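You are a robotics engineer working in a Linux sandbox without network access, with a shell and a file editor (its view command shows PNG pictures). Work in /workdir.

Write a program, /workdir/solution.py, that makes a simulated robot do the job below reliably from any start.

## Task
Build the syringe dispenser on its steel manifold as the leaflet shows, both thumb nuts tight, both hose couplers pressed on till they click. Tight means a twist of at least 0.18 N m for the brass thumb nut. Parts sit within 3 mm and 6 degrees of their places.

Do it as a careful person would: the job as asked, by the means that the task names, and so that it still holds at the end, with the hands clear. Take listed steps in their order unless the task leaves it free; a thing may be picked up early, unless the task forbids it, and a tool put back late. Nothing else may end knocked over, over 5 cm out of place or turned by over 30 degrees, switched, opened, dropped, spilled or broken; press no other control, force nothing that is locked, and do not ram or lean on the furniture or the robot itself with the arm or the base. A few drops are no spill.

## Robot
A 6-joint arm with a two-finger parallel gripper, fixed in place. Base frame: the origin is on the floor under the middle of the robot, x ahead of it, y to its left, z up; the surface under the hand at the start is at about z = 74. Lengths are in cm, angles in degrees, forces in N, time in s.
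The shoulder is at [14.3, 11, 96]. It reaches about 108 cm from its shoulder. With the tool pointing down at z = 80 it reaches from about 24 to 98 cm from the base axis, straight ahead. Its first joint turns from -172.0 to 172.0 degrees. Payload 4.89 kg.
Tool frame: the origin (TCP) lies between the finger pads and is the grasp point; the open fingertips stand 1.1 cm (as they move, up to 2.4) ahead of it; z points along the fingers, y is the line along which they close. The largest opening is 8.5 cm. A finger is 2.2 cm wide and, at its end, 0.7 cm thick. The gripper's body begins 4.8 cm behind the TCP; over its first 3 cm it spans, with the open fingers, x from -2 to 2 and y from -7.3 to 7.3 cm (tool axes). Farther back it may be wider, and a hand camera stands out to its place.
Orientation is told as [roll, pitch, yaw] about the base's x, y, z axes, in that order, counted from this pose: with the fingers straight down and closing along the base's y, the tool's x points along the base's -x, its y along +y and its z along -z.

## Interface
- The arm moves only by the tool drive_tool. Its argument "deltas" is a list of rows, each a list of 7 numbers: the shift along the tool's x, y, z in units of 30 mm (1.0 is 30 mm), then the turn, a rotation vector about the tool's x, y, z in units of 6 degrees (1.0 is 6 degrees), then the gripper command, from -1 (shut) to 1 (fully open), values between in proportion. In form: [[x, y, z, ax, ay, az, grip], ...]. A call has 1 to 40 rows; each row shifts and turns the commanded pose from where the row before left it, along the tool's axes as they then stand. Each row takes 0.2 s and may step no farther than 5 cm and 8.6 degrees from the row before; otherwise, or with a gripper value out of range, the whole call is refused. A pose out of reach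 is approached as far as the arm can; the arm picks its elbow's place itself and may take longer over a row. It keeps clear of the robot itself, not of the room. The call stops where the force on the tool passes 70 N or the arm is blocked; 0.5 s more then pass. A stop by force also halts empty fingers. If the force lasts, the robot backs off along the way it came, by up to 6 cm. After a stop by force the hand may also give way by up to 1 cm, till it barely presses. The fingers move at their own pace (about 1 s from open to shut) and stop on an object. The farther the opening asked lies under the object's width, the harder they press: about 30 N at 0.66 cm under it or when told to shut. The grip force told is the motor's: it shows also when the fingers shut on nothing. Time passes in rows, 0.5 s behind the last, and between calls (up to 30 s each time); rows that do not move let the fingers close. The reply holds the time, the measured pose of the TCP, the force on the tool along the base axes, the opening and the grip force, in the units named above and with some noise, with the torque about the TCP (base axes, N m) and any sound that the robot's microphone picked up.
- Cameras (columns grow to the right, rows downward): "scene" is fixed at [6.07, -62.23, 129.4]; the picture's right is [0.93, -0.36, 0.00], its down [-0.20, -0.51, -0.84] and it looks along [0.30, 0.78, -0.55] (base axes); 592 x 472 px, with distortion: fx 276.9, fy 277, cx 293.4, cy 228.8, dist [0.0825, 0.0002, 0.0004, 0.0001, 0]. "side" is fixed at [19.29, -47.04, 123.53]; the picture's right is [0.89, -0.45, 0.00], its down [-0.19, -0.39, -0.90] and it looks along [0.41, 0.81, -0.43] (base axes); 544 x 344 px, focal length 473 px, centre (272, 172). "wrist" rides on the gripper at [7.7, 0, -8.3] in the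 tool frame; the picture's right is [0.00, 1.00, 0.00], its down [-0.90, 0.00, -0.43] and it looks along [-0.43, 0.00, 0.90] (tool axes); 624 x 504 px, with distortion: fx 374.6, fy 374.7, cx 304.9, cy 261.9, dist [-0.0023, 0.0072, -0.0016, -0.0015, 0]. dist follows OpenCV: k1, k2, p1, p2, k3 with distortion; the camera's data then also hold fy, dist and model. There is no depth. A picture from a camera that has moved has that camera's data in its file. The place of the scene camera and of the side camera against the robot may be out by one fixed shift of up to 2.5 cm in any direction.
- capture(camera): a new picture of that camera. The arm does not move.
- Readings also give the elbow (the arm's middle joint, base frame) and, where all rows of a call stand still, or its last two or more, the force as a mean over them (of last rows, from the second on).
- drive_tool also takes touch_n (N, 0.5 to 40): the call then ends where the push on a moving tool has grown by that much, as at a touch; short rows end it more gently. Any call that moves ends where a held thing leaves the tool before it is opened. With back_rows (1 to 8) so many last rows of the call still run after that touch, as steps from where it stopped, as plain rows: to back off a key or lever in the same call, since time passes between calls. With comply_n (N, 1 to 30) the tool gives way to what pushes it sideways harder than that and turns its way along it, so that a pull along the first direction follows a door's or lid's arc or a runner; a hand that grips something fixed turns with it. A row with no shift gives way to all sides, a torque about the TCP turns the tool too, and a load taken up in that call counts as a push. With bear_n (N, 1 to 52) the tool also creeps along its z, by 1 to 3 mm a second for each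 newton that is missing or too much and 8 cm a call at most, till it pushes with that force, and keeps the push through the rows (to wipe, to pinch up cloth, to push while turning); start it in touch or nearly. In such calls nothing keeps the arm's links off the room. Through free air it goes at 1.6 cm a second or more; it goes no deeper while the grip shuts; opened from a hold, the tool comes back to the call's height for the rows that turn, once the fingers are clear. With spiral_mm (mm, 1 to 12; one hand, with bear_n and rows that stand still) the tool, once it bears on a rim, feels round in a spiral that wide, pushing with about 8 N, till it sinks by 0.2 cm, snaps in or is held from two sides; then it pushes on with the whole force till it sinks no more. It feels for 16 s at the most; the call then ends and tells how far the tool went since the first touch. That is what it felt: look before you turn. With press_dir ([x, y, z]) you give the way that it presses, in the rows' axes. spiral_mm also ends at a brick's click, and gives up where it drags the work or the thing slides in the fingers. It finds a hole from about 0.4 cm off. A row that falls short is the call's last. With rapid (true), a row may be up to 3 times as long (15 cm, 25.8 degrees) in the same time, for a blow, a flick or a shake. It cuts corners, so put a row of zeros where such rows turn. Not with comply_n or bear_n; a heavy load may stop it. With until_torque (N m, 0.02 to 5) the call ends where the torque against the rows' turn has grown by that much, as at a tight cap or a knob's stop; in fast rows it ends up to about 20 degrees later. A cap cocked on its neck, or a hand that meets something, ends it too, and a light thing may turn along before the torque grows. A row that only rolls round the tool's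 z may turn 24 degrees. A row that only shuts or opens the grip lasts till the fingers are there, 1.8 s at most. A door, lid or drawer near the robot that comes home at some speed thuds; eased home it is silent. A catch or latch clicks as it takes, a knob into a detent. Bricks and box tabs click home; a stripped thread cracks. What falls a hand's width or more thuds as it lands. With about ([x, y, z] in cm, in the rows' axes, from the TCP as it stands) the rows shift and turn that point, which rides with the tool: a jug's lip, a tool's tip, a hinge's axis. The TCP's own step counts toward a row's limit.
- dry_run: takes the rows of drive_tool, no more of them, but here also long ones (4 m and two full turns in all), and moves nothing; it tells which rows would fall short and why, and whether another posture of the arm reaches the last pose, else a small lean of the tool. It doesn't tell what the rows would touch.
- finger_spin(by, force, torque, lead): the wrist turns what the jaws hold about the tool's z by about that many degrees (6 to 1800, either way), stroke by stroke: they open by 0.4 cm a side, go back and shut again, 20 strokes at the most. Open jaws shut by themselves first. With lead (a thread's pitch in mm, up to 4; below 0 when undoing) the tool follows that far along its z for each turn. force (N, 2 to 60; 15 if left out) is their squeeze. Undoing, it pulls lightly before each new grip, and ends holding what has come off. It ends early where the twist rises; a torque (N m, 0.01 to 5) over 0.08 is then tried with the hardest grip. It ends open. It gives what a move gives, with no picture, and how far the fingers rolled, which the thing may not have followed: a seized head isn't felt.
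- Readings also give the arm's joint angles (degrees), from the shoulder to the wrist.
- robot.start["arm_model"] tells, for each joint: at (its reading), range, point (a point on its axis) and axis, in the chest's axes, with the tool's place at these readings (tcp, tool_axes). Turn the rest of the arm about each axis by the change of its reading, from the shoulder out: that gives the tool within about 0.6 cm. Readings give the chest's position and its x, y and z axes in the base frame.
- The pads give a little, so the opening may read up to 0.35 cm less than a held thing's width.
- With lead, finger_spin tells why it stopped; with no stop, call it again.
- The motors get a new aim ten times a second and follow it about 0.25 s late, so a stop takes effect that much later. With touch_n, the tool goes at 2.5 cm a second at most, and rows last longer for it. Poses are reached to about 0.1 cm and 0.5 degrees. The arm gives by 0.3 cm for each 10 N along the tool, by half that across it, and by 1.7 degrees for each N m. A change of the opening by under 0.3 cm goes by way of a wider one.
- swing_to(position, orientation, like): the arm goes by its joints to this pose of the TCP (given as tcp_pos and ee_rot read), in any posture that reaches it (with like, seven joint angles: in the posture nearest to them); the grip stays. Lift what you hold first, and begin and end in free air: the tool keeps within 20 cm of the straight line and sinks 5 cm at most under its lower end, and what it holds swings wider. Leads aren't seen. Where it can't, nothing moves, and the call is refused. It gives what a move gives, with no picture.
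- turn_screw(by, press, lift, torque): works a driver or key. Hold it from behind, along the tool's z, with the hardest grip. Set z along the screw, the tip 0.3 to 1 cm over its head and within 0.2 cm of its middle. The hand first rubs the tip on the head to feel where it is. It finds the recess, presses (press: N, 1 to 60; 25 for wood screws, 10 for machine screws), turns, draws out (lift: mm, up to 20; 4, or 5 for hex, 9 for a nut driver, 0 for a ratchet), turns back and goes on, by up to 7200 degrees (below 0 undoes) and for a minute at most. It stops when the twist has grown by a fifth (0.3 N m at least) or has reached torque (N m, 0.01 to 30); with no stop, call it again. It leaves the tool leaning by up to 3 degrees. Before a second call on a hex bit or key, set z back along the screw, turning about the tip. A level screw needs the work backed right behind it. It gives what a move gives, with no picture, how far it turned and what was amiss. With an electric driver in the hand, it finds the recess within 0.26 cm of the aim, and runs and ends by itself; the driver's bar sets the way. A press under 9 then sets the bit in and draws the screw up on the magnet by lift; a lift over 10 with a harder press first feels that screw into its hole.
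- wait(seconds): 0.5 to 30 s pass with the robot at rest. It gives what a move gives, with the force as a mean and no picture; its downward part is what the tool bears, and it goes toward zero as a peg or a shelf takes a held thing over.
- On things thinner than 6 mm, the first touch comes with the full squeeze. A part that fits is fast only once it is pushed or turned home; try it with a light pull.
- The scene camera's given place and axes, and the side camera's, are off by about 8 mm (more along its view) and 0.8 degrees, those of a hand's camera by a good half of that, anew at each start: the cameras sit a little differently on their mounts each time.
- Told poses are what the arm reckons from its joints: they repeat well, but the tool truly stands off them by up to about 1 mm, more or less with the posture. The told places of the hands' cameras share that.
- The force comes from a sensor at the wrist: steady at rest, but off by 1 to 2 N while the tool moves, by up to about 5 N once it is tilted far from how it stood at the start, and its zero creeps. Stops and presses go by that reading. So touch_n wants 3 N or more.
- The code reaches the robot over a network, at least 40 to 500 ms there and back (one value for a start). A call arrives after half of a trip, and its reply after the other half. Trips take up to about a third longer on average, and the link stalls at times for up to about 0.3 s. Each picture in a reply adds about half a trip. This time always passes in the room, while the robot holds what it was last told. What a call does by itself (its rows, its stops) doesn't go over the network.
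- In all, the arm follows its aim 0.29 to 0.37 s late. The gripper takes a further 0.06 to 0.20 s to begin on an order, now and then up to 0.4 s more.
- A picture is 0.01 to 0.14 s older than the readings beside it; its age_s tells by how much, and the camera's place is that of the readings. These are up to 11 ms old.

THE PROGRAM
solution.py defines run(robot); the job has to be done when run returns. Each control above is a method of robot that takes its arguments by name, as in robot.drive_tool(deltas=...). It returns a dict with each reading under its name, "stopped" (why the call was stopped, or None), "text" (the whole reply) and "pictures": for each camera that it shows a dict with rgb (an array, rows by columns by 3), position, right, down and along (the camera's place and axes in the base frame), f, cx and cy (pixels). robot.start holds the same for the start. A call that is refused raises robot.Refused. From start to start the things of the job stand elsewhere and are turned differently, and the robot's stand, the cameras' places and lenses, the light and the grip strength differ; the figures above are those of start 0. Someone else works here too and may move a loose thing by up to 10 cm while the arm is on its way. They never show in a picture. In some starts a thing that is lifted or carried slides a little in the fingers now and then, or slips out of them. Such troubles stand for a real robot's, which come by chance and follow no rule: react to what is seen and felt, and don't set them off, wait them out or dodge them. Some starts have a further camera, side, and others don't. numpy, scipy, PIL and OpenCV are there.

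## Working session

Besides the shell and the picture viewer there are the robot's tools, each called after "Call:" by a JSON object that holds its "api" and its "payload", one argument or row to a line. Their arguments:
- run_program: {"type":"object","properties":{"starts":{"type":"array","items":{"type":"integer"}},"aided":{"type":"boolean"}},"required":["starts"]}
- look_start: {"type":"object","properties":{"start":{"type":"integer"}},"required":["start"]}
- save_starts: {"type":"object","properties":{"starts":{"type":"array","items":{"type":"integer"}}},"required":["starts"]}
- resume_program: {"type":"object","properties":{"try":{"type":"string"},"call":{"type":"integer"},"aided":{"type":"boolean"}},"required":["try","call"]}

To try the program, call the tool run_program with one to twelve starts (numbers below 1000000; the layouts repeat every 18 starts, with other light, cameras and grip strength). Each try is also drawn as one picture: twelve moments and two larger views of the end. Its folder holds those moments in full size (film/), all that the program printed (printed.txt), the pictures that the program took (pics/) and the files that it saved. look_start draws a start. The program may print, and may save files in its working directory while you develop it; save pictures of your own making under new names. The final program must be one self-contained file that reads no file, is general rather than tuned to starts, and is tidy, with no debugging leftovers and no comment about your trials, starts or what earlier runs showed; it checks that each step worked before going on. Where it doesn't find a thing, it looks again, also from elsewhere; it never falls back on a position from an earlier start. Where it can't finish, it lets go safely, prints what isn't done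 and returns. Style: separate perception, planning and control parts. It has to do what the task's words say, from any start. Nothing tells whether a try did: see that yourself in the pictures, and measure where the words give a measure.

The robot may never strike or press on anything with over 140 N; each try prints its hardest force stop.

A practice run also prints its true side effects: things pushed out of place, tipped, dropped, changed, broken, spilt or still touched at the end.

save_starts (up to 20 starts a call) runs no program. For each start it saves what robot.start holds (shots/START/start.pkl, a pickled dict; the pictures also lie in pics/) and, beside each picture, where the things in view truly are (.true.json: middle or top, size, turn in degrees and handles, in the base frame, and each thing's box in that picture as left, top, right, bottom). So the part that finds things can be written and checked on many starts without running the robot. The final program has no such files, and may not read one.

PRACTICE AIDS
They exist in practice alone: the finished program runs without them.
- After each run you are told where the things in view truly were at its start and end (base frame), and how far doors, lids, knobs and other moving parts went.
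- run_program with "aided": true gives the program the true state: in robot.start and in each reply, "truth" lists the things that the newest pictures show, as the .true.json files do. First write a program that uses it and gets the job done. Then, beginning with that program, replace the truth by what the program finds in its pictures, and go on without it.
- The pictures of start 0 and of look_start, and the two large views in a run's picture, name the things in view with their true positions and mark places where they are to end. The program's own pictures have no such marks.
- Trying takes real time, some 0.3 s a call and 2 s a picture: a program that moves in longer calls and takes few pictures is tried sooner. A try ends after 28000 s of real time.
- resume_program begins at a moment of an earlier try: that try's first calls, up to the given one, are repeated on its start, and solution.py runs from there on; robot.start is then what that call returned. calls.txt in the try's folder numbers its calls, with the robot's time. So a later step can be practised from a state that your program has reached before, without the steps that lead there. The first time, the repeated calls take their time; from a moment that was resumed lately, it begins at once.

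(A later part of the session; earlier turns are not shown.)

```bash
cd /workdir; cat dev/src/25_survey.py
```

```text
def standing(height=0.0, headings=(0,)):
    """Upright poses over the origin."""
    return [Pose((0, 0, height), turn(Z * heading)) for heading in headings]


def tilted(kind, tilt, height, step):
    """Poses at headings a step apart, with the middle over the origin and the lowest point at that height."""
    R = turn(tilt)
    pose = Pose((*-R[:2] @ kind.middle, height - (kind.hull @ R[2]).min()), R)
    return [Pose(R=turn(Z * heading)) @ pose for heading in range(0, 360, step)]


def lying(kind, height=0.0):
    """Poses of a round part on its side. A plunger rests on its tip and its collar."""
    return tilted(kind, Y * (84 if kind is PLUNGER else 90), height, 10)


def at_rest(kind, height):
    """The attitudes that a part may have on something level, in groups of alike ones."""
    if not kind.round:
        return [tilted(kind, X * roll, height, 4)[:45] for roll in (0, 90)]
    ends = () if kind is PLUNGER else (0, 180) if kind is NUT else (0,)
    return [lying(kind, height)] + [tilted(kind, Y * tilt, height, 360) for tilt in ends]


def propped_up(kind, height):
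    """The same for a part that leans on something."""
    if not kind.round:
        return [tilted(kind, tilt, height, 4) for tilt in (0 * Y, 7 * Y, 15 * Y, 25 * Y, 35 * Y, 45 * X)]
    tilts = (22, 45, 67) if kind.reversible else (22, 45, 67, 112, 135, 157)
    return [tilted(kind, Y * tilt, height, 15 if kind.radius > 3 else 30) for tilt in tilts]


class Evidence:
    """The colours of several views, averaged on level planes over the table.

    Only on the plane that a thing is really in do all views agree on its colour.
    """
    CELL = 0.3

    def __init__(self, views, outline, level, screens=()):
        """Only those pixels count that look at the ground within the outline, and past the screens."""
        self.low, self.level = outline.min(0), level
        self.shape = tuple((np.ptp(outline, axis=0) / self.CELL).astype(int))
        self.views, self.layers = views, {}
        corners = ((outline - self.low)[:, ::-1] / self.CELL).round().astype(np.int32)
        ground = cv2.fillConvexPoly(np.zeros(self.shape, np.uint8), cv2.convexHull(corners), 1)
        self.free = [cv2.warpPerspective(ground, self.mapping(view, 0.0), view.size) * ~view.covered([*view.riders, *screens], 3)
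                     for view in views]

    def mapping(self, view, height):
        """The homography from the cells at a height to the pixels of a view."""
        eye = view.eye
        return view.K @ np.c_[self.CELL * eye.R[1], self.CELL * eye.R[0], eye.local((*self.low, self.level + height))]

    def layer(self, colour, height):
        """Indexed by x, then y. The colour 'seen' counts the views that show each cell."""
        key = colour, round(2 * height) / 2
        if key not in self.layers:
            total = np.zeros(self.shape, np.float32)
            for view, free in zip(self.views, self.free):
                image = free if colour == "seen" else view.colours[colour] * free
                total += cv2.warpPerspective(image, self.mapping(view, key[1]), self.shape[::-1],
                                             flags=cv2.INTER_LINEAR | cv2.WARP_INVERSE_MAP)
            self.layers[key] = total if colour == "seen" else total / 255 / (self.layer("seen", height) + 0.2)
        return self.layers[key]

    def score(self, kind, attitude):
        """How well the kind's probes fit with it in that attitude over each cell."""
        total = np.zeros(self.shape, np.float32)
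        for colour, weight, points in kind.probes:
            for point in attitude.apply(points):
                shift = np.round(point[:2] / self.CELL).astype(int)
                here = tuple(slice(max(0, -s), max(0, n - max(0, s))) for s, n in zip(shift, self.shape))
                there = tuple(slice(max(0, s), max(0, n - max(0, -s))) for s, n in zip(shift, self.shape))
                total[here] += weight / len(points) * self.layer(colour, max(0.0, point[2]))[there]
        return total

    def candidates(self, kind, attitudes, count, least=0.3):
        """The places and attitudes that fit best."""
        best, which = np.full(self.shape, -9, np.float32), np.zeros(self.shape, int)
        for index, attitude in enumerate(attitudes):
            score = self.score(kind, attitude)
            which[score > best] = index
            best = np.maximum(best, score)
        found = []
        while len(found) < count and best.max() > least:
            cell = np.unravel_index(best.argmax(), self.shape)
            found.append(Thing(kind, attitudes[which[cell]].shifted((*(self.low + self.CELL * np.array(cell)), self.level))))
            cv2.circle(best, (int(cell[1]), int(cell[0])), int(0.8 * kind.size[:2].min() / self.CELL) + 2, -9, -1)
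        return found

    def table_outline(self):
        """The corners of the bare table top."""
        bare = cv2.morphologyEx((self.layer("bare", 0) > 0.6).astype(np.uint8), cv2.MORPH_OPEN, np.ones((7, 7)))
        patch = max(cv2.findContours(bare, cv2.RETR_EXTERNAL, cv2.CHAIN_APPROX_SIMPLE)[0], key=cv2.contourArea)
        return self.low + self.CELL * cv2.convexHull(patch)[:, 0, ::-1]


def surroundings(thing, margin):
    """An outline that far round a thing."""
    return (thing.pose.apply(thing.kind.hull)[:, None] + circle(margin, 0.0)).reshape(-1, 3)[:, :2]


def visibility(thing, view, others):
    """The share of a thing that a view shows."""
    points = 0.8 * thing.pose.apply(thing.kind.hull) + 0.2 * thing.middle
    points = points[::1 + len(points) // 24]
    return np.mean(view.inside(view.project(points)) & ~view.hidden(points, [*view.riders, *others]))


def best_views(thing, views, others, count=7):
    """The views that show the most of a thing, and show it largest."""
    return sorted(views, key=lambda view: -visibility(thing, view, others) ** 2 / np.linalg.norm(view.eye.p - thing.middle))[:count]


def merit(thing, views, others=()):
    """How well the views bear out a thing where it is taken to be: about 1.5 at best."""
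    return float(sum(rate(thing, views, np.zeros((1, 6)), others))[0])


def best_first(pairs):
    return sorted(pairs, key=lambda pair: -pair[0])


def is_seen(thing, share, views, others):
    """Whether a thing that was fitted with that share of its edges is really there."""
    return share > 0.6 or share > 0.4 and merit(thing, views, others) > 0.9 * thing.kind.convincing


def is_upright(thing):
    return thing.axis[2] > 0.995


def is_racked(thing):
    return thing.kind is PLUNGER and thing.axis[2] > 0.99999


def locate_resting(thing, views, shift, others):
    """Fits a thing that rests on something level, within shift of its place."""
    if not thing.kind.round:
        return locate(thing, views, (shift, shift, 0, 0, 0, 4 * shift), others)
    if is_upright(thing):
        shift = min(shift, 0.2) if is_racked(thing) else shift
        return locate(thing, views, (shift, shift, 0, 0, 0, 0), others)
    settle(thing, views, (shift, shift, 0, 0, 0, 12 * shift), others)
    return adjust([(view, thing) for view in views], {thing: (0.3, 0.3, 0.3, 6, 6, 3)}, others, (5, 4, 3, 2, 1.5))


def locate_leaning(thing, views, shift, others):
    """Fits a thing in all six pose values. With that freedom a wrong fit finds more edges, so they count less."""
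    return locate(thing, views, np.repeat([shift, 12 if thing.kind.round else 6], 3), others) - 0.15


class Scene:
    """What is known to be on the table."""
    LOOSE = {PLATE: 1, BAR: 1, SLEEVE: 2, BARREL: 4, NUT: 2, COUPLERS["blue"]: 1, COUPLERS["red"]: 1, RING: 4, PLUNGER: 4}
    REACHABLE = lattice((15, 106), (-100, 100))

    def __init__(self):
        self.table = []
        self.level = TABLE
        self.fixtures = {}
        self.loose = []
        self.built = []
        self.refuted = []      # what close views have not borne out since the last survey

    @property
    def manifold(self):
        return self.fixtures.get(MANIFOLD)

    def things(self, but=()):
        return [thing for thing in (*self.fixtures.values(), *self.loose, *self.built) if thing not in but]

    def inland(self, point):
        """How far a point lies inside the table's edge."""
        return cv2.pointPolygonTest(self.table, (float(point[0]), float(point[1])), True)

    def shelves(self):
        """The things with a flat top that a part may rest on."""
        return [thing for thing in self.things(self.loose) if thing.kind is not LEAFLET and not thing.kind.round]

    def support(self, point):
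        """The height of the table, or of the flat top of something, at a point."""
        blocks = [(thing, thing.kind.solids[0]) for thing in self.shelves()]
        return max([self.level] + [thing.pose.p[2] + block.high[2] for thing, block in blocks
                                   if (abs(thing.pose.local(point)[:2]) < block.high[:2]).all()
                                   and thing.pose.p[2] < point[2]])

    def is_pinned(self, part):
        """Whether another part stands or leans on this one."""
        top = part.pose.apply(circle(0.6, part.kind.size[2]))
        return part.kind is RING and any(other.distance(top).min() < 0.15 for other in self.loose if other is not part)

    def seat_pose(self, seat):
        return self.manifold.pose @ Pose(seat.place)

    def sight_seat(self, seat, view):
        """The seat's pose, for a part that goes by others which have play on the manifold."""
        goal = self.seat_pose(seat)
        guides = [part for part in self.built if seat.kind is BAR and part.kind is PLUNGER
                  or seat.kind is PLUNGER and part.kind is BARREL and np.hypot(*(part.pose.p - goal.p)[:2]) < 1]
        twins = [Thing(part.kind, part.pose) for part in guides]
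        for part, twin in zip(guides, twins):
            adjust([(view, twin)], {twin: (0.06, 0.06, 0, 0, 0, 0)}, self.things([part]), (3, 2, 1.5))
        if not twins:
            return goal
        return Pose((*np.mean([twin.pose.p[:2] for twin in twins], axis=0), goal.p[2]), goal.R)

    def part_on(self, seat, views, but=()):
        """The part on a seat, if the views show one there."""
        part, others = Thing(seat.kind, self.seat_pose(seat)), self.things(but)
        share = adjust([(view, part) for view in views], {part: (0.05, 0.05, 0.15, 0, 0, 0)}, others)
        note('confirm', seat.kind.name, round(share, 2), round(merit(part, views, others), 2), self.manifold.pose.local(part.pose.p) - seat.place)
        if is_seen(part, share, views, others) and abs(part.pose.p[2] - self.level - seat.place[2]) < 0.4:
            return Thing(seat.kind, self.seat_pose(seat))
        return None

    def move_manifold(self, pose):
        """Takes a new pose for the manifold, with all that is built on it."""
        change = pose @ self.manifold.pose.inverse()
        self.manifold.pose = pose
        for thing in self.built:
            thing.pose = change @ thing.pose

    def rank(self, candidates, views, shift, but=(), fit=locate_resting):
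        """Fits each candidate to its best views; returns those on the table, best first, with their worth.

        That is their merit, more or less for the share of edges found. A racked plunger is grey on grey.
        """
        ranked, others = [], self.things(but)
        for thing in candidates:
            if self.inland(thing.middle) > -1.0:
                shown = best_views(thing, views, others)
                share = fit(thing, shown, shift, others)
                ranked.append((merit(thing, shown, others) + share - 0.6 + 0.75 * is_racked(thing), thing))
        return best_first(ranked)

    def clashes(self, thing, but=()):
        """Whether a thing would take the room of one that is known."""
        core = thing.pose.apply(thing.kind.core)
        return any(other.distance(core).min() < 0.15 for other in self.things(but))

    def find_fixture(self, kind, attitudes, views):
        old = self.fixtures.get(kind)
        evidence = self.evidence(views, self.table_top(3), [thing for thing in self.things([old]) if thing not in self.built])
        guesses = evidence.candidates(kind, attitudes, 3, 0.1) + ([Thing(kind, old.pose)] if old else [])
        for worth, thing in self.rank(guesses, views, 1.0, [old]):
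            if worth > kind.convincing and not self.clashes(thing, [old, *self.built]):
                if old and kind is MANIFOLD:
                    self.move_manifold(thing.pose)
                else:
                    self.fixtures[kind] = thing
                return True
        return False

    def get_bearings(self, views):
        """Finds the leaflet and the manifold, and adds what is seen of the table to its outline."""
        evidence = Evidence(views, self.REACHABLE, self.level)
        corners = np.vstack([evidence.table_outline(), *self.table])
        self.table = cv2.convexHull(corners.astype(np.float32))[:, 0]
        leans = [Pose(0.3 * Z, turn(Z * heading) @ turn(-X * LEAFLET_LEAN)) for heading in range(-180, 1, 2)]
        self.find_fixture(LEAFLET, leans, views)
        return self.find_fixture(MANIFOLD, standing(0, range(0, 360, 4)), views)

    def table_top(self, margin):
        """The table's outline, moved outward by about that much."""
        middle = (self.table.min(0) + self.table.max(0)) / 2
        return self.table + margin * np.sign(self.table - middle)

    def evidence(self, views, outline, screens):
        """The evidence past the screens; the leaflet screens with the card that it stands on."""
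        cards = [Thing(LEAFLET_CARD, thing.pose @ Pose(R=turn(X * LEAFLET_LEAN))) for thing in screens if thing.kind is LEAFLET]
        return Evidence(views, outline, self.level, [*screens, *cards])

    def survey(self, views, held=None, seat=None):
        """Finds the fixtures anew, and all the parts that are neither built in nor held.

        If no part for the seat convinces, the likeliest is taken on trust, to be looked at closely.
        """
        self.loose, doubtful = [], []
        self.get_bearings(views)
        for kind in (BOARD, REST, RACK):
            self.find_fixture(kind, standing(0, range(0, 180, 4)), views)
        evidence = self.evidence(views, self.table_top(3), [thing for thing in self.things() if thing.kind is LEAFLET])
        wanted = {kind: total - sum(thing.kind is kind for thing in (*self.built, held) if thing)
                  for kind, total in self.LOOSE.items()}
        for guesses, fit in ((self.usual_guesses, locate_resting), (self.fallen_guesses, locate_resting),
                             (self.leaning_guesses, locate_leaning)):
            for kind in self.LOOSE:
                if self.count(kind) < wanted[kind]:
                    ranked = self.rank(guesses(kind, evidence), views, 0.5, fit=fit)
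                    self.admit([thing for worth, thing in ranked if worth > kind.convincing], wanted[kind])
                    doubtful += [(worth, thing) for worth, thing in ranked if worth > 0.75 and seat and kind is seat.kind]
        if seat and self.count(seat.kind) < wanted[seat.kind]:
            self.find_over_seat(seat, views)
            self.admit([thing for _, thing in best_first(doubtful) if not is_racked(thing)], 1)
        self.refuted = []

    def find_over_seat(self, seat, views):
        """Looks for a part that is on its seat, or on its way down to it."""
        others = self.things()
        part = Thing(seat.kind, self.seat_pose(seat).shifted(seat.depth / 2 * Z))
        shown = best_views(part, views, others)
        settle(part, shown, (0, 0, seat.depth / 2, 0, 0, 0), others)
        share = adjust([(view, part) for view in shown], {part: (0.05, 0.05, 0.2, 0, 0, 0)}, others)
        if is_seen(part, share, shown, others):
            self.loose.append(part)

    def count(self, kind):
        return sum(thing.kind is kind for thing in self.loose)

    def supported(self, guesses, height):
        """Those of the guesses at a height that have something there to rest on."""
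        return [thing for thing in guesses if abs(self.support(thing.middle) - self.level - height) < 0.2]

    def usual_guesses(self, kind, evidence):
        if kind is PLUNGER:
            holes = [self.fixtures[RACK].pose.apply((x, 0, 0.5)) for x in RACK_HOLES] if RACK in self.fixtures else []
            return [Thing(kind, Pose(hole)) for hole in holes]
        if not kind.round:
            return evidence.candidates(kind, standing(1.6, range(0, 180, 4)), 1)
        guesses = [thing for height in (0.0, 1.2) for thing in
                   self.supported(evidence.candidates(kind, standing(height), self.LOOSE[kind] + 4), height)]
        if kind is SLEEVE and BOARD in self.fixtures:
            guesses += [Thing(kind, Pose(peg)) for peg in self.fixtures[BOARD].pose.apply(PEGS)]
        if kind is BARREL:
            guesses += evidence.candidates(kind, standing(1.0), 5) + evidence.candidates(kind, lying(kind), 5)
        return guesses

    def grounds(self, kind, views):
        """The heights that a fallen part may rest at, each with the evidence that no known thing accounts for."""
        yield 0.0, self.evidence(views, self.table_top(-0.5), self.things())
        alike = [thing for thing in self.things() if thing.kind in (kind, LEAFLET)]
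        for shelf in self.shelves():
            height = shelf.pose.p[2] + shelf.kind.solids[0].high[2] - self.level
            yield height, self.evidence(views, surroundings(shelf, 0.6 * height + kind.radius), alike)

    def fallen_guesses(self, kind, evidence):
        return [thing for height, rest in self.grounds(kind, evidence.views) for group in at_rest(kind, height)
                for thing in self.supported(rest.candidates(kind, group, 4), height)]

    def leaning_guesses(self, kind, evidence):
        return [thing for height, rest in self.grounds(kind, evidence.views) for group in propped_up(kind, height)
                for thing in rest.candidates(kind, group, 1 if height else 2)]

    def refind(self, part, views):
        """Fits a part to close views in all attitudes, and gives it the best; returns whether it is there."""
        kind, hull = part.kind, part.pose.apply(part.kind.hull)
        height = self.support(hull[hull[:, 2].argmin()] + 0.5 * Z) - self.level
        screens = [thing for thing in self.things([part]) if not height or thing.kind in (kind, LEAFLET)]
        evidence = self.evidence(views, surroundings(part, 4.0 + 0.6 * height), screens)
        ranked = []
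        for groups, fit in ((at_rest(kind, height), locate_resting), (propped_up(kind, height), locate_leaning)):
            if kind.round:
                groups = [[attitude] for group in groups for attitude in group]
            guesses = [thing for group in groups for thing in evidence.candidates(kind, group, 1, 0.2)]
            fitted = self.rank([Thing(kind, part.pose), *guesses], views, 0.5, [part], fit)
            ranked = best_first(ranked + [(worth, thing) for worth, thing in fitted if worth > kind.convincing
                                          and (is_racked(thing) or not self.clashes(thing, [part]))])
            note('refind', fit.__name__, [(round(float(w), 2), t.axis.round(1).tolist()) for w, t in fitted[:3]])
            if ranked and ranked[0][0] > kind.convincing + 0.5:
                break
        if ranked:
            part.pose = ranked[0][1].pose
        else:
            self.refuted.append(part)
        return bool(ranked)

    def admit(self, things, wanted):
        """Takes things into the scene, up to the number wanted. A barrel that stands 1 cm high stands on a ring."""
        for thing in things:
            refuted = any(old.kind is thing.kind and np.linalg.norm(old.middle - thing.middle) < 1.0 for old in self.refuted)
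            if refuted or self.count(thing.kind) >= wanted or not is_racked(thing) and self.clashes(thing):
                continue
            self.loose.append(thing)
            floor = self.support(thing.middle)
            if thing.kind is BARREL and is_upright(thing) and thing.pose.p[2] - floor > 0.5:
                self.loose.append(Thing(RING, Pose((*thing.pose.p[:2], floor))))

    def has_strangers(self, view, point, radius):
        """Whether the view shows something on the table near the point that the scene doesn't know of."""
        ground = [p for p in circle(radius, self.level, 16, *point[:2]) if self.inland(p) > 1.5]
        if len(ground) < 3:
            return False
        area = np.zeros(view.size[::-1], np.uint8)
        cv2.fillConvexPoly(area, cv2.convexHull(view.project(np.array(ground)).round().astype(np.int32)), 1)
        scale = view.K[0, 0] / np.linalg.norm(view.eye.p - point)
        odd = area * (view.colours["bare"] < 60) * ~view.covered([*view.riders, *self.things()], int(0.6 * scale))
        return bool(cv2.erode(odd, np.ones((int(0.55 * scale),) * 2), borderValue=0).any())

    def refit_manifold(self, view, shift):
        """Brings the manifold's pose up to date from one view; returns the share of its edges found."""
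        probe = Thing(MANIFOLD, self.manifold.pose)
        settle(probe, [view], (shift, shift, 0, 0, 0, 3 * shift), self.built)
        share = adjust([(view, probe)], {probe: (0.2, 0.2, 0, 0, 0, 0.5)}, self.things([self.manifold]))
        if share > 0.45:
            self.move_manifold(probe.pose)
        return share


def track_in_hand(held, view, way):
    """Updates the pose of the held part in the hand; returns the share of its edges found.

    One view can hardly tell a shift towards the camera, so the part is only sought along 'way'
    (a direction in the tool frame), and as swung between the pads only if that fits far better.
    """
    def fitted(swings):
        twin = Thing(held.kind, held.pose, riding=True)
        view.riders[1:] = [twin]
        steps = lattice(np.arange(-farthest, 1.51, 0.05), swings)
        twists = steps @ [[*way, 0, 0, 0], [0, 0, 0, 0, 1, 0]]
        best = np.argmax(rate(twin, [view], twists)[0] - 0.04 * abs(steps[:, 0]))
        twin.pose = twin.pose.twisted(twists[best], twin.pivot)
        sway = np.diag((0, 0.05, 0, 0.1, np.ptp(swings) / 20, 0 if held.kind.round else 0.3))
        return adjust([(view, twin)], {twin: [[*(0.08 * way), 0, 0, 0], *sway]}, reaches=(3, 2, 1.5)), twin.pose

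    way = unit(way * (1, 0, 1))
    farthest = 1.5 if view.gap > held.kind.size[:2].min() - 0.3 else 2.6
    slid, swung = fitted([0.0]), fitted(np.arange(-30, 31, 2.0))
    note('slid', round(slid[0], 2), slid[1].p - held.pose.p, 'swung', round(swung[0], 2), turn_of(swung[1].R @ slid[1].R.T)[1].round(1))
    moved = (slid[1].p - held.pose.p) @ way
    held.pose = swung[1] if swung[0] > slid[0] + 0.3 else slid[1].shifted(-moved * way * (abs(moved) < 0.16))
    view.riders[1:] = [held]
    return max(slid[0], swung[0])
```

```bash
cd /workdir; cat dev/t_case.py; echo ------; cat dev/t_plan.py; echo ------; cat dev/drill.py; echo ------; cat dev/wrap.py; echo -----; cat dev/build.py; ls /tmp/case_*.pkl; ls runs | tail -30
```

```text
from lib import *
st=pickle.load(open('/workdir/shots/0/start.pkl','rb')); L=Linkage(st)
def scene_of(f):
    s=pickle.load(open(f,'rb')); T=lambda t:Thing(KINDS[t[0]],Pose(t[1],t[2])); sc=Scene(); sc.level=s['level']; sc.table=s['table']
    sc.fixtures={KINDS[t[0]]:T(t) for t in s['fixtures']}; sc.loose=[T(t) for t in s['loose']]; sc.built=[T(t) for t in s['built']]; return sc,s
if __name__=='__main__':
  for f in sorted(glob.glob('/tmp/case_*.pkl')):
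    sc,s=scene_of(f); t=sc.loose[s['part']]; P=Planner(sc,L); now=pointing_down((60,0,100)); t0=time.time()
    g=P.grasp(t,now); o=f[10:-4]+' '
    if g:
        o+=f'room {g.room:.2f} gap {g.gap:.1f} makeshift {g.makeshift} lean {angle_between(g.tool.R[:,2],-Z):.0f} roll {np.degrees(np.arcsin(g.tool.R[2,1])):.0f}'
        held=Thing(t.kind,squared(g.tool.inverse()@t.pose,t.kind),True); sc.loose.remove(t); d=P.putting_down(held,g.gap-1,g.tool)
        o+=f' held {held.middle} swing {swing_of(held):.0f} -> '+('None' if d is None else f'{d.tool.p} axis {(d.tool@held.pose).R[:,2]} route {bool(P.route(g.tool.shifted(1.8*Z),L.solve(g.tool),d.tool.shifted(4*Z),g.gap-1,held))}')
    print(o,'%.0fs'%(time.time()-t0))
------
from lib import *
st=pickle.load(open('/workdir/shots/0/start.pkl','rb')); L=Linkage(st)
print(len(hand_spheres(3.0)), L.solve(tool_of(st)), L.solve(pointing_down((57.69,19.9,94.02),-99.8)))
for tag in '0 1 2 5 201 202 204 205 206 207 208 209 210 211 212 214'.split():
    t0=time.time(); sc=Scene(); T=saved_scene(tag); sc.table=pickle.load(open(f'/tmp/scene_{tag}.pkl','rb'))[-1][1]
    sc.fixtures={t.kind:t for t in T if t.kind not in sc.LOOSE}; sc.loose=[t for t in T if t.kind in sc.LOOSE]
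    P=Planner(sc,L); now=pointing_down((60,0,100)); s=''
    for t in list(sc.loose):
        g=P.grasp(t,now)
        lean=g and np.linalg.norm(lean_and_heading(g.tool)[0])
        if g is None or g.room<.6 or not is_upright(t) or lean>1:
            s+=f' {t.kind.name.split()[-1]}{"" if is_upright(t) else "(L)"}:'+('None' if g is None else f'{g.room:.2f}/{g.gap-GRIPS[t.kind][0]:.1f}/{lean:.0f}')
        if g:
            held=Thing(t.kind,squared(g.tool.inverse()@t.pose,t.kind),True); sc.loose=[x for x in sc.loose if x is not t]
            if lean>12 or not is_upright(t):
                d=P.putting_down(held,g.tool); s+='>None' if d is None else '>%s%s'%(d.tool.p[:2].round(),'' if P.route(g.tool,L.solve(g.tool),d.tool,3,held) else 'NOROUTE')
            if not P.route(g.tool,L.solve(g.tool),pointing_down(sc.manifold.pose.p+18*Z,40),3,held): s+=f' NOROUTE {t.kind.name} {t.middle}'
            sc.loose.append(t)
    print(tag,s,'%.0fs'%(time.time()-t0))
------
# ---------------- drill: lets parts go on the way, to practise the recovery ----------------
_plan = {}; _rng = [None]; _seat = [None]
_SPAN = (0.25, 0.9)
_steps0 = leaflet_steps
def leaflet_steps():
    steps = _steps0()
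    rng = _rng[0] = np.random.default_rng(int(_R[0].arm.robot.start['pictures']['wrist']['rgb'].sum()))
    for name, seats in steps:
        if rng.random() < (0.5 if name in ('clamp plate', 'drive bar') else 0.85): _plan[seats[rng.integers(len(seats))]] = rng.uniform(*_SPAN)
    return steps
_mount0 = Job.mount
def _mount(s, seat):
    if seat not in _plan: return _mount0(s, seat)
    share, arm = _plan.pop(seat), s.arm
    stance = s.planner.placing(arm.held, s.scene.seat_pose(seat), arm.pose)
    route = s.planner.route(arm.pose, arm.joints, stance.tool.shifted((TRAVEL - seat.place[2]) * Z), arm.gap, arm.held)
    k = max(1, int(share * len(route))); poses = route[:k + 2]
    steps = [a.inverse() @ b for a, b in zip([arm.pose, *poses], poses)]
    loose = 2 * (arm.gap + 0.8) / OPEN - 1
    rows = [[*map(float, st.p / 3), *map(float, turn_of(st.R) / 6), -1.0 if i < k else loose] for i, st in enumerate(steps)] + [[0] * 6 + [loose]]
    at = route[min(k, len(route) - 1)] @ arm.held.pose
    note('DRILL', seat.kind.name, 'at', at.p - (0, 0, TABLE), 'manifold frame', s.scene.manifold.pose.local(at.p))
    arm.call(arm.robot.drive_tool, deltas=rows[:40]); arm.held = None; arm.clasp()
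    raise Mishap(f'DRILL {seat.kind.name.split()[-1]}')
Job.mount = _mount
_fit0 = Job.fit; _lost = []
def _fit(s, seat):
    needs = {BARREL: (RING,), PLUNGER: (RING, BARREL), NUT: (SLEEVE, PLATE), PLATE: (SLEEVE,)}.get(seat.kind, ())
    if any(l.kind in needs and (l.place[0] == seat.place[0] or l.kind in (SLEEVE, PLATE)) for l in _lost): return
    try: _fit0(s, seat)
    except Unfinished as e:
        print('LOST', e); _lost.append(seat); s.let_go_safely(); s.survey()
Job.fit = _fit
------
# ---------------- development wrapper ----------------
import pickle, traceback, time
np.set_printoptions(precision=2, suppress=True, linewidth=200)
_log = open('log.txt', 'a'); _n = [0]; _R = [None]
def note(*a): _log.write('   # ' + ' '.join(str(x) for x in a) + '\n'); _log.flush()
_print = print
def print(*a): _print(f'[{_n[0]}]', *[str(x).replace('Trying again: ', '') for x in a]); note('PRINT', *a)
class _Spy:
    def __init__(s, r): s.r = r; s.start = r.start; s.Refused = r.Refused
    def __getattr__(s, name):
        def call(**k):
            try: rep = getattr(s.r, name)(**k)
            except s.r.Refused as e: note('REFUSED', name, e); raise
            _n[0] += 1
            if name == 'capture': _log.write(f'{_n[0]} capture\n'); _truth(rep, None); return rep
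            d = k.get('deltas'); o = {a: b for a, b in k.items() if a not in ('deltas', 'press_dir')}
            what = f"{len(d)}r {np.sum(d, 0)[:3] * 3} g{(d[-1][6] + 1) * 4.25:.1f}" if d else name
            known = ('clock', 'tcp_pos', 'ee_rot', 'force', 'moment', 'finger_gap', 'grasp_force', 'joint', 'elbow', 'chest')
            extra = ' | '.join(l for l in rep['text'].split('\n') if not l.startswith(known))
            _log.write(f"{_n[0]} {what} {o or ''} t{rep.get('clock')} p{rep.get('tcp_pos')} e{rep.get('ee_rot')} F{rep.get('force')} M{rep.get('moment')} g{rep.get('finger_gap')}/{rep.get('grasp_force')} {extra}\n"); _log.flush()
            _truth(rep, rep)
            return rep
        return call
_seen = {}; _last = [None]; _T = [[]]
def _truth(rep, reading):
    T = rep.get('truth')
    if not T or not _R[0]: return
    T = T['things'] if isinstance(T, dict) else T; _T[0] = T; a = _R[0].arm; r = reading or a.reading; mine = None
    tool = Pose(r['tcp_pos'], Rotation.from_euler('xyz', r['ee_rot'], degrees=True).as_matrix() @ FINGERS_DOWN)
    if a.held:
        c = [t for t in T if t['name'].split()[-1] == a.held.kind.name.split()[-1]]
        t = min(c, key=lambda t: np.linalg.norm(t['centre'] - tool.p)) if c else None
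        if t and np.linalg.norm(t['centre'] - tool.p) < 7:
            mine = t; now = tool.local(t['centre'])
            if _last[0] is None or np.linalg.norm(now - _last[0]) > 0.16 or not reading:
                note('TRUE in hand', now, 'err', now - a.held.middle, 'tilt', t['tilt'], 'tool', round(angle_between(tool.R[:, 2], -Z))); _last[0] = now
    else: _last[0] = None
    for t in T:
        old = _seen.setdefault(t['name'], [])
        if t is not mine and not any(np.linalg.norm(np.subtract(t['centre'], o)) < 0.45 for o in old):
            old.append(t['centre'])
            if _R[0].scene.loose and not any(np.linalg.norm(x.middle - t['centre']) < 0.6 for x in _R[0].scene.things()) and np.linalg.norm(t['centre'] - tool.p) > 6: note('TRUE new', t['name'], t['centre'], 'tilt', t['tilt'])
def _built(r, s, seat):
    m = s.scene.manifold.pose
    c = [t for t in _T[0] if t['name'].split()[-1] == seat.kind.name.split()[-1]]
    want = m.apply(np.add(seat.place, seat.kind.middle))
    if c: t = min(c, key=lambda t: np.linalg.norm(t['centre'] - want)); note('TRUE seat', t['name'], t['centre'] - want, 'tilt', t['tilt'])
def _draw(view, things, others, name):
    im = cv2.resize(view.rgb[..., ::-1].copy(), None, fx=2, fy=2, interpolation=cv2.INTER_CUBIC)
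    for t in things:
        for q in Outline(view, t, others).pixels * 2 + .5: cv2.circle(im, (int(round(q[0])), int(round(q[1]))), 1, (0, 255, 255) if t.riding else (0, 255, 0), -1)
    cv2.imwrite(f'v{name}.jpg', im, [1, 90])
def _state(job):
    f = lambda t: (t.kind.name, t.pose.p, t.pose.R)
    a, sc = job.arm, job.scene
    return dict(cam=(a.camera.pose.p, a.camera.pose.R), told=(a.camera.told.p, a.camera.told.R), tint=a.camera.table_tint, level=sc.level, table=sc.table,
                fixtures=[f(t) for t in sc.fixtures.values()], loose=[f(t) for t in sc.loose], built=[f(t) for t in sc.built], held=a.held and f(a.held), grip=a.grip, reading={k: v for k, v in a.reading.items() if k != 'pictures'})
_pending = []
def _flush():
    while _pending:
        v, n = _pending.pop(); T = _R[0].scene.things()
        if _R[0].scene.loose or _R[0].scene.built: _draw(v, T + v.riders[1:], T, f'{n:03d}')
def _hook(owner, name, after=None, before=None):
    f = getattr(owner, name) if not isinstance(owner, dict) else owner[name]
    def g(*a, **k):
        if before: before(*a, **k)
        r = f(*a, **k)
        if after: after(r, *a, **k)
        return r
    if isinstance(owner, dict): owner[name] = g
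    else: setattr(owner, name, g)
def _tilt(h): return round(float(np.degrees(np.arctan2(h.axis[0], -h.axis[2]))), 1)
_hook(Arm, 'look', before=lambda s: _R[0] and pickle.dump(_state(_R[0]), open(f's{_n[0] + 1:03d}.pkl', 'wb')), after=lambda r, s: _pending.append((r, _n[0])) if r.tool.p[2] < 104 else None)
_hook(Arm, 'follow', before=lambda *a, **k: _flush())
_hook(globals(), 'track_in_hand', before=lambda h, v, *a, **k: note('in hand was', h.pose.p, _tilt(h)), after=lambda r, h, v, *a, **k: note('in hand now', h.pose.p, _tilt(h), 'merit', np.round(r, 2)))
_hook(Scene, 'refit_manifold', after=lambda r, s, *a: note('manifold', round(r, 2), s.manifold.pose.p, round(np.degrees(np.arctan2(*s.manifold.pose.R[1::-1, 0])), 2)))
_hook(Scene, 'survey', after=lambda r, s, *a, **k: note('survey', {k.name.split()[-1]: s.count(k) for k in s.LOOSE}, [k.name for k in s.fixtures], [(t.kind.name, t.middle) for t in s.loose if not is_upright(t)]))
_hook(globals(), 'calibrate_on_manifold', after=lambda r, c, v, m: note('calib', round(r, 2), c.pose.p, m.pose.p))
_hook(Job, 'come_over', before=lambda s, p, *a: note('PICK', p.kind.name, p.pose.p, p.axis))
_hook(Job, 'pick', before=lambda s, p, st: note('GRASP lean', round(angle_between(st.tool.R[:, 2], -Z)), 'gap', st.gap, 'room', round(st.room, 2)))
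_hook(Job, 'examine', before=lambda s, p: note('EXAMINE'), after=lambda r, s, p: note('examined', p.middle, p.axis))
_hook(Job, 'mount', before=lambda s, seat: note('MOUNT', seat.kind.name, seat.place))
_hook(Job, 'fit', before=lambda s, seat: pickle.dump(_state(s), open(f'fit{_n[0]:03d}.pkl', 'wb')))
_hook(Scene, 'sight_seat', after=lambda r, s, seat, v: seat.kind in (PLUNGER, BAR) and note('guide', r.p - s.seat_pose(seat).p))
_hook(globals(), 'is_seen', after=lambda r, t, sh, vs, o: r or note('unseen', t.kind.name, round(sh, 2), round(merit(t, vs, o), 2)))
_hook(Planner, 'placing', after=lambda r, *a, **k: note('placing room', r and round(r.room, 2)))
_hook(Job, 'put_down', before=lambda s: note('PUT DOWN'))
_hook(Scene, 'has_strangers', after=lambda r, s, v, p, *a: note('part at', p, 'strangers', r))
_hook(Job, '__init__', after=lambda r, s, robot: _R.__setitem__(0, s))
_hook(Job, 'book', after=lambda r, s, seat, part: _built(r, s, seat))
_run = run
def run(robot):
    try: _run(_Spy(robot))
    except Exception: note(traceback.format_exc()); _print(traceback.format_exc()[-200:])
    _flush(); note('cpu', time.process_time())
-----
"""python3 dev/build.py [dev-wrapper files...]: concatenates dev/src into solution.py"""
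import glob,sys,os
here=os.path.dirname(os.path.abspath(__file__))
def source(): return '\n\n\n'.join(open(f).read().strip('\n') for f in sorted(glob.glob(here+'/src/*.py'))).replace('import Rotation\n\n\n','import Rotation\n\n\n')+'\n'
if __name__=='__main__':
    s=source()+''.join('\n\n'+open(f).read() for f in sys.argv[1:])
    open(here+'/../solution.py','w').write(s); print(len(s.splitlines()),'lines')
/tmp/case_1010_plunger.pkl
/tmp/case_1011_bar.pkl
/tmp/case_1012_plate.pkl
/tmp/case_1012_plunger.pkl
/tmp/case_1014_plunger.pkl
/tmp/case_1015_bar.pkl
/tmp/case_1015_plate.pkl
/tmp/case_1016_plate.pkl
/tmp/case_1018_ring.pkl
/tmp/case_1019_barrel.pkl
/tmp/case_1025_plunger.pkl
/tmp/case_1025_sleeve.pkl
012_start10
012_start11
012_start15
012_start17
012_start3
012_start6
013_start17
014_start17
015_start0
015_start1
015_start12
015_start13
015_start14
015_start16
015_start2
015_start4
015_start5
015_start7
015_start8
015_start9
016_start1010
016_start1011
016_start1012
016_start1014
016_start1015
016_start1016
016_start1018
016_start1019
016_start1023
016_start1025
```

```bash
cd /workdir; cat dev/src/10_models.py
```

```text
# ======================================================================================
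# Models
# ======================================================================================

TABLE = 74.0
X, Y, Z = np.eye(3)
FINGERS_DOWN = np.diag([-1.0, 1.0, -1.0])
OPEN = 8.5


def unit(v):
    return v / np.maximum(np.linalg.norm(v, axis=-1, keepdims=True), 1e-9)


def turn(vector):
    """The matrix of a rotation vector in degrees (or the matrices of several)."""
    return Rotation.from_rotvec(vector, degrees=True).as_matrix()


def turn_of(matrix):
    return Rotation.from_matrix(matrix).as_rotvec(degrees=True)


def angle_between(a, b):
    return np.degrees(np.arccos(np.clip(unit(a) @ unit(b), -1, 1)))


def turn_onto(a, b):
    """The shortest rotation that takes the direction a to the direction b."""
    axis = np.cross(a, b)
    if np.linalg.norm(axis) < 1e-6:
        axis = np.cross(a, X if abs(a[0]) < 0.9 else Y)
    return turn(unit(axis) * angle_between(a, b))


class Pose:
    def __init__(self, p=(0, 0, 0), R=np.eye(3)):
        self.p, self.R = np.array(p, float), np.array(R, float)

    def __matmul__(self, other):
        return Pose(self.apply(other.p), self.R @ other.R)

    def apply(self, points):
        return np.asarray(points) @ self.R.T + self.p

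    def local(self, points):
        return (np.asarray(points) - self.p) @ self.R

    def inverse(self):
        return Pose(-self.p @ self.R, self.R.T)

    def shifted(self, by):
        return Pose(self.p + by, self.R)

    def twisted(self, twist, pivot):
        """Turned about the pivot by twist[3:], then shifted by twist[:3]."""
        R = turn(twist[3:])
        return Pose(pivot + R @ (self.p - pivot) + twist[:3], R @ self.R)


def circle(r, z, n=8, x=0.0, y=0.0):
    a = np.arange(n) * 2 * np.pi / n
    return np.c_[x + r * np.cos(a), y + r * np.sin(a), np.full(n, float(z))]


def lattice(*axes):
    return np.array(list(itertools.product(*(np.atleast_1d(a) for a in axes))), float)


def line_edge(a, b, n):
    """Points along a straight edge, each followed by the edge's direction."""
    a, b = np.array(a, float), np.array(b, float)
    steps = (np.arange(n)[:, None] + 0.5) / n
    return np.c_[a + steps * (b - a), np.tile(unit(b - a), (n, 1))]


def round_edge(r, z, x=0.0, y=0.0):
    n = int(12 + 20 * r)
    return np.c_[circle(r, z, n, x, y), np.cross(Z, circle(1.0, 0.0, n))]


@dataclass
class Cylinder:
    """Upright in the frame of its thing. 'shows' names the edges worth looking for."""
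    r: float
    z0: float
    z1: float
    x: float = 0.0
    y: float = 0.0
    shows: str = "top side foot"

    def hull(self):
        return np.vstack([circle(self.r, z, 12, self.x, self.y) for z in (self.z0, self.z1)])

    def distance(self, points):
        out = np.hypot(points[..., 0] - self.x, points[..., 1] - self.y) - self.r
        up = np.maximum(self.z0 - points[..., 2], points[..., 2] - self.z1)
        return np.hypot(out.clip(0), up.clip(0)) + np.maximum(out, up).clip(None, 0)

    def hides(self, points, eye):
        ray, start = eye - points + 1e-9, points[:, :2] - (self.x, self.y)
        a, b = (ray[:, :2] ** 2).sum(1), (start * ray[:, :2]).sum(1)
        root = np.sqrt((b * b - a * ((start ** 2).sum(1) - (self.r - 0.01) ** 2)).clip(0))
        ends = (np.array([[self.z0 + 0.02], [self.z1 - 0.02]]) - points[:, 2]) / ray[:, 2]
        enter = np.maximum((-b - root) / a, ends.min(0)).clip(0)
        return enter < np.minimum((-b + root) / a, ends.max(0)).clip(None, 1)

    def edges(self, eye):
        found = [round_edge(self.r, z, self.x, self.y)
                 for name, z in (("top", self.z1), ("foot", self.z0)) if name in self.shows]
        reach = np.hypot(eye[0] - self.x, eye[1] - self.y)
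        if "side" in self.shows and reach > 1.5 * self.r:
            towards = np.arctan2(eye[1] - self.y, eye[0] - self.x)
            for a in towards + np.array([-1, 1]) * np.arccos(self.r / reach):
                x, y = self.x + self.r * np.cos(a), self.y + self.r * np.sin(a)
                count = int(2 + 2.5 * (self.z1 - self.z0))
                found.append(line_edge((x, y, self.z0), (x, y, self.z1), count))
        return found


class Box:
    def __init__(self, x, y, z, shows="top side foot"):
        """Each extent is a pair of bounds, or a half width about zero."""
        bounds = [sorted(e) if np.ndim(e) else (-e, e) for e in (x, y, z)]
        self.low, self.high = np.array(bounds, float).T
        self.shows = shows

    def hull(self):
        return lattice(*zip(self.low, self.high))

    def distance(self, points):
        out = np.maximum(self.low - points, points - self.high)
        return np.linalg.norm(out.clip(0), axis=-1) + out.max(-1).clip(None, 0)

    def hides(self, points, eye):
        ray = eye - points + 1e-9
        a, b = (self.low + 0.02 - points) / ray, (self.high - 0.02 - points) / ray
        return np.minimum(a, b).max(1).clip(0) < np.maximum(a, b).min(1).clip(None, 1)

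    def edges(self, eye):
        (x0, y0, z0), (x1, y1, z1) = self.low, self.high
        corners = [(x0, y0), (x1, y0), (x1, y1), (x0, y1)]
        lines = []
        for a, b in zip(corners, corners[1:] + corners[:1]):
            lines += [("top", (*a, z1), (*b, z1)), ("foot", (*a, z0), (*b, z0)), ("side", (*a, z0), (*a, z1))]
        return [line_edge(a, b, int(min(30, 2 + 1.5 * np.linalg.norm(np.subtract(a, b)))))
                for name, a, b in lines if name in self.shows]


@dataclass(eq=False)
class Kind:
    """A kind of thing. Its frame lies in the middle of its foot, z up.

    marks:  edges drawn on it, such as holes and labels
    probes: (colour, weight, points): where a picture of it has a colour, or lacks it
    convincing: the least merit at which it counts as seen
    reversible: whether it is the same either way up
    """
    name: str
    solids: list
    marks: list = field(default_factory=list)
    probes: list = field(default_factory=list)
    convincing: float = 1.35
    reversible: bool = False

    def __post_init__(self):
        self.hull = np.vstack([solid.hull() for solid in self.solids])
        self.middle = (self.hull.min(0) + self.hull.max(0)) / 2
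        self.size = np.ptp(self.hull, axis=0)
        self.radius = np.linalg.norm(self.hull - self.middle, axis=1).max()
        self.round = all(isinstance(solid, Cylinder) for solid in self.solids)
        spine = self.size * (Z if self.round else X)
        self.core = self.middle + np.outer(np.linspace(-0.2, 0.35, 5), spine)

    def edges(self, eye):
        return np.vstack([edge for solid in self.solids for edge in solid.edges(eye)] + self.marks)


class Thing:
    """A thing at a pose: in the base frame, or in the tool frame while it rides with the hand."""

    def __init__(self, kind, pose, riding=False):
        self.kind, self.pose, self.riding = kind, pose, riding

    @property
    def axis(self):
        return self.pose.R[:, 2]

    @property
    def middle(self):
        return self.pose.apply(self.kind.middle)

    @property
    def pivot(self):
        return np.zeros(3) if self.riding else self.middle

    def reversed(self):
        """Its pose when turned over in its place."""
        return self.pose @ Pose(self.kind.size[2] * Z, turn(180 * Y))

    def placed(self, tool):
        """Its pose in the base frame, with the tool at that pose."""
        return tool @ self.pose if self.riding else self.pose

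    def distance(self, points):
        local = self.pose.local(points)
        return np.min([solid.distance(local) for solid in self.kind.solids], axis=0)


SPIGOTS = (-5.4, -1.8, 1.8, 5.4)
STUDS = (-9.0, 9.0)
ROW = 1.0
PORTS = {"blue": (-3.6, -2.2), "red": (3.6, -2.2)}
DECK = 2.6
RACK_HOLES = (-6.9, -2.3, 2.3, 6.9)
PEGS = lattice((-5.6, 0.0, 5.6), (-3.0, 3.0), 1.2)


def border(half_x, half_y, z):
    """Points round a rectangle."""
    return np.vstack([lattice(np.linspace(-half_x, half_x, 7)[1:-1], (-half_y, half_y), z),
                      lattice((-half_x, half_x), np.linspace(-half_y, half_y, 5)[1:-1], z)])


def coupler(colour):
    return Kind(f"{colour} coupler",
                [Cylinder(0.8, 0.0, 1.8), Cylinder(0.33, 1.8, 2.9, shows=""), Cylinder(0.27, 2.9, 3.2, shows="top")],
                probes=[(colour, 1, np.vstack([circle(0.5, 0.5, 4), circle(0.55, 1.3, 6)])),
                        (colour, -1, circle(1.5, 1.0))])


MANIFOLD = Kind(
    "manifold",
    [Box(10.5, 3.6, (0, DECK), shows="top")]
    + [Cylinder(0.34, DECK, DECK + 2.0, x, ROW, "top side") for x in SPIGOTS]
    + [Cylinder(0.26, DECK, 11.2, x, ROW, "top side") for x in STUDS]
    + [Cylinder(0.4, DECK, DECK + 1.0, x, y, "top side") for x, y in PORTS.values()],
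    [round_edge(1.13, DECK, x, y) for x, y in PORTS.values()],
    [(colour, 0.3, circle(0.75, DECK, 6, x, y)) for colour, (x, y) in PORTS.items()]
    + [("steel", 0.4, border(9.8, 2.9, DECK)), ("steel", -0.3, border(11.8, 4.9, DECK))],
    convincing=1.1)
RACK = Kind("plunger rack", [Box(9.35, 2.5, (0, 3.3))], [],
            [("steel", 1, np.vstack([border(8.9, 2.1, z) for z in (0.0, 3.0)])),
             ("steel", -1, np.vstack([border(10.3, 3.4, z) for z in (0.0, 3.3)]))], convincing=1.0)
BOARD = Kind("peg board",
             [Box(8.4, 5.4, (0, 1.2))] + [Cylinder(0.3, 1.2, 2.7, x, y, "") for x, y, _ in PEGS], [],
             [("grey", 1, np.vstack([border(7.8, 4.8, 1.2), border(3.0, 1.5, 1.2)])),
              ("grey", -1, border(9.3, 6.3, 1.0))], convincing=1.1)
REST = Kind("rest",
            [Box(4.9, 6.0, (0, 0.5), shows="top")] + [Box((x - 0.35, x + 0.35), 6.0, (0.5, 1.6)) for x in (-3.5, 3.5)],
            [], [("grey", 1, lattice((-4.3, -2, 0, 2, 4.3), (-1, 0, 1), 0.5)),
                 ("bare", -1, lattice((-4.3, 0, 4.3), (-5.4, -3.5, 3.5, 5.4), 0.5)),
                 ("grey", -1, border(5.8, 7.0, 0.5))], convincing=0.9)
LEAFLET = Kind("leaflet", [Box(21.0, (0, 0.3), (0, 29.7))], [],
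               [("paper", 1, lattice(np.linspace(-20.2, 20.2, 12), 0, (0.8, 2.0))),
                ("bare", -1, lattice(np.linspace(-20.2, 20.2, 12), 0, (0.8, 4.0))),
                ("paper", -0.5, lattice(np.linspace(-20, 20, 10), -0.6, -0.9)),
                ("paper", -0.5, lattice((-22, 22), 0, (0.8, 2.0, 4.0)))])
LEAFLET_LEAN = 30.0
LEAFLET_CARD = Kind("card under the leaflet", [Box(21.3, (-0.3, 21.0), (-0.3, 0.0))])

RING = Kind("seal ring", [Cylinder(0.95, 0.0, 1.0)], [round_edge(0.43, z) for z in (0.0, 1.0)],
            [("black", 1, circle(0.62, 0.5)), ("black", -1, circle(1.6, 0.5))], reversible=True)
BARREL = Kind("barrel", [Cylinder(0.89, 0.0, 5.58), Cylinder(0.67, 5.58, 6.3, shows="top side")],
              [round_edge(0.55, 6.3)],
              [("amber", 1, np.vstack([circle(0.35, z, 3) for z in (0.6, 1.7, 2.8, 3.9, 5.0)])),
               ("amber", -1, np.vstack([circle(1.7, z, 6) for z in (1.5, 4.0)])),
               ("steel", 0.25, circle(0.5, 6.0, 4))], convincing=1.25)
SLEEVE = Kind("spacer sleeve", [Cylinder(0.8, 0.0, 6.6)], [round_edge(0.35, z) for z in (0.0, 6.6)],
              [("white", 1, np.vstack([circle(0.45, z, 3) for z in (1.0, 2.3, 3.6, 4.9, 6.2)])),
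               ("white", -1, np.vstack([circle(1.6, z, 6) for z in (2.0, 5.0)]))], convincing=1.15, reversible=True)
PLUNGER = Kind("plunger",
               [Cylinder(0.38, 0.03, 4.0, shows="side foot"), Cylinder(0.79, 4.05, 5.38),
                Cylinder(0.28, 5.38, 6.66, shows="top side")], [],
               [("steel", 1, np.vstack([circle(0.55, 4.7, 4), lattice(0, 0, (0.3, 1.4, 2.5, 3.5, 6.3))])),
                ("steel", -1, np.vstack([*(circle(0.95, z, 4) for z in (1.0, 3.2, 6.2)), lattice(0, 0, (-0.6, 7.3))]))],
               convincing=1.15)
NUT = Kind("thumb nut", [Cylinder(0.8, 0.0, 0.5, shows="side foot"), Cylinder(1.3, 0.5, 1.4)],
           [round_edge(0.6, 1.4), round_edge(0.3, 1.4), round_edge(0.3, 0.0)],
           [("brass", 1, circle(0.95, 1.0)), ("brass", -1, circle(2.0, 1.0))])
PLATE = Kind("clamp plate", [Box(10.5, 1.6, (0, 0.6))],
             [round_edge(0.74, 0.6, x) for x in SPIGOTS] + [round_edge(0.365, 0.6, x) for x in STUDS],
             [("blue", 1, lattice((-10, -7.3, -3.6, 0, 3.6, 7.3, 10), (-1.1, 1.1), 0.5)),
              ("blue", -1, border(11.3, 2.4, 0.5))])
BAR = Kind("drive bar", [Box(6.6, 1.1, (0, 1.0))], [round_edge(0.385, 1.0, x) for x in SPIGOTS],
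           [("orange", 1, lattice((-6.2, -3.6, 0, 3.6, 6.2), (-0.65, 0.65), 0.8)),
            ("orange", -1, border(7.4, 1.9, 0.8))])
COUPLERS = {colour: coupler(colour) for colour in PORTS}


def fingertip(gap):
    """How far the fingertips stand ahead of the TCP: they swing on links as they close."""
    return 2.44 - 5.7 + np.sqrt(5.7 ** 2 - (gap / 2 - 0.55) ** 2)


def hand(gap):
    """The gripper at an opening, with its camera, in the tool frame."""
    tip, inner = fingertip(gap), gap / 2
    solids = [Box(2.0, 6.3 + 0.12 * gap, (-9.0, -5.3), ""), Box(3.8, 3.8, (-14.2, -9.0), ""),
              Box((-5.3, -3.0), 2.0, (-12.0, -7.8), "")]
    marks, dark, light = [], [], []
    for side in (-1, 1):
        solids += [Box(1.1, (side * inner, side * (inner + 0.66)), (tip - 3.75, tip), ""),
                   Box(0.75, (side * (inner + 0.66), side * (inner + 1.35)), (tip - 3.75, tip - 0.65), ""),
                   Box(1.5, (side * (inner + 0.2), side * (inner + 3.1)), (tip - 5.5, tip - 3.3), ""),
                   Box(2.0, (side * (0.7 * inner + 0.3), side * (5.6 + 0.2 * gap)), (-5.3, tip - 5.3), "")]
        marks += [line_edge((1.1, side * y, tip - 3.4), (1.1, side * y, tip - 0.5), 14) for y in (inner, inner + 0.66)]
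        marks += [line_edge((-1.1, side * inner, tip - 3.0), (-1.1, side * inner, tip - 0.5), 14),
                  line_edge((-0.7, side * inner, tip), (0.7, side * inner, tip), 10)]
        dark += [lattice((-0.85, 0.0, 0.7), side * inner, tip - np.array([0.3, 1.2, 2.2]))]
        light += [lattice(-1.4, side * inner, tip - np.array([0.3, 1.2, 2.2])),
                  lattice((-0.7, 0.0, 0.7), side * inner, tip + 0.35)]
    probes = [("black", 1, np.vstack(dark)), ("black", -1, np.vstack(light))]
    return Thing(Kind("hand", solids, marks, probes), Pose(), riding=True)


CAMERA_BODY = Box((3.0, 9.8), 1.8, (-12.5, -7.6))
```

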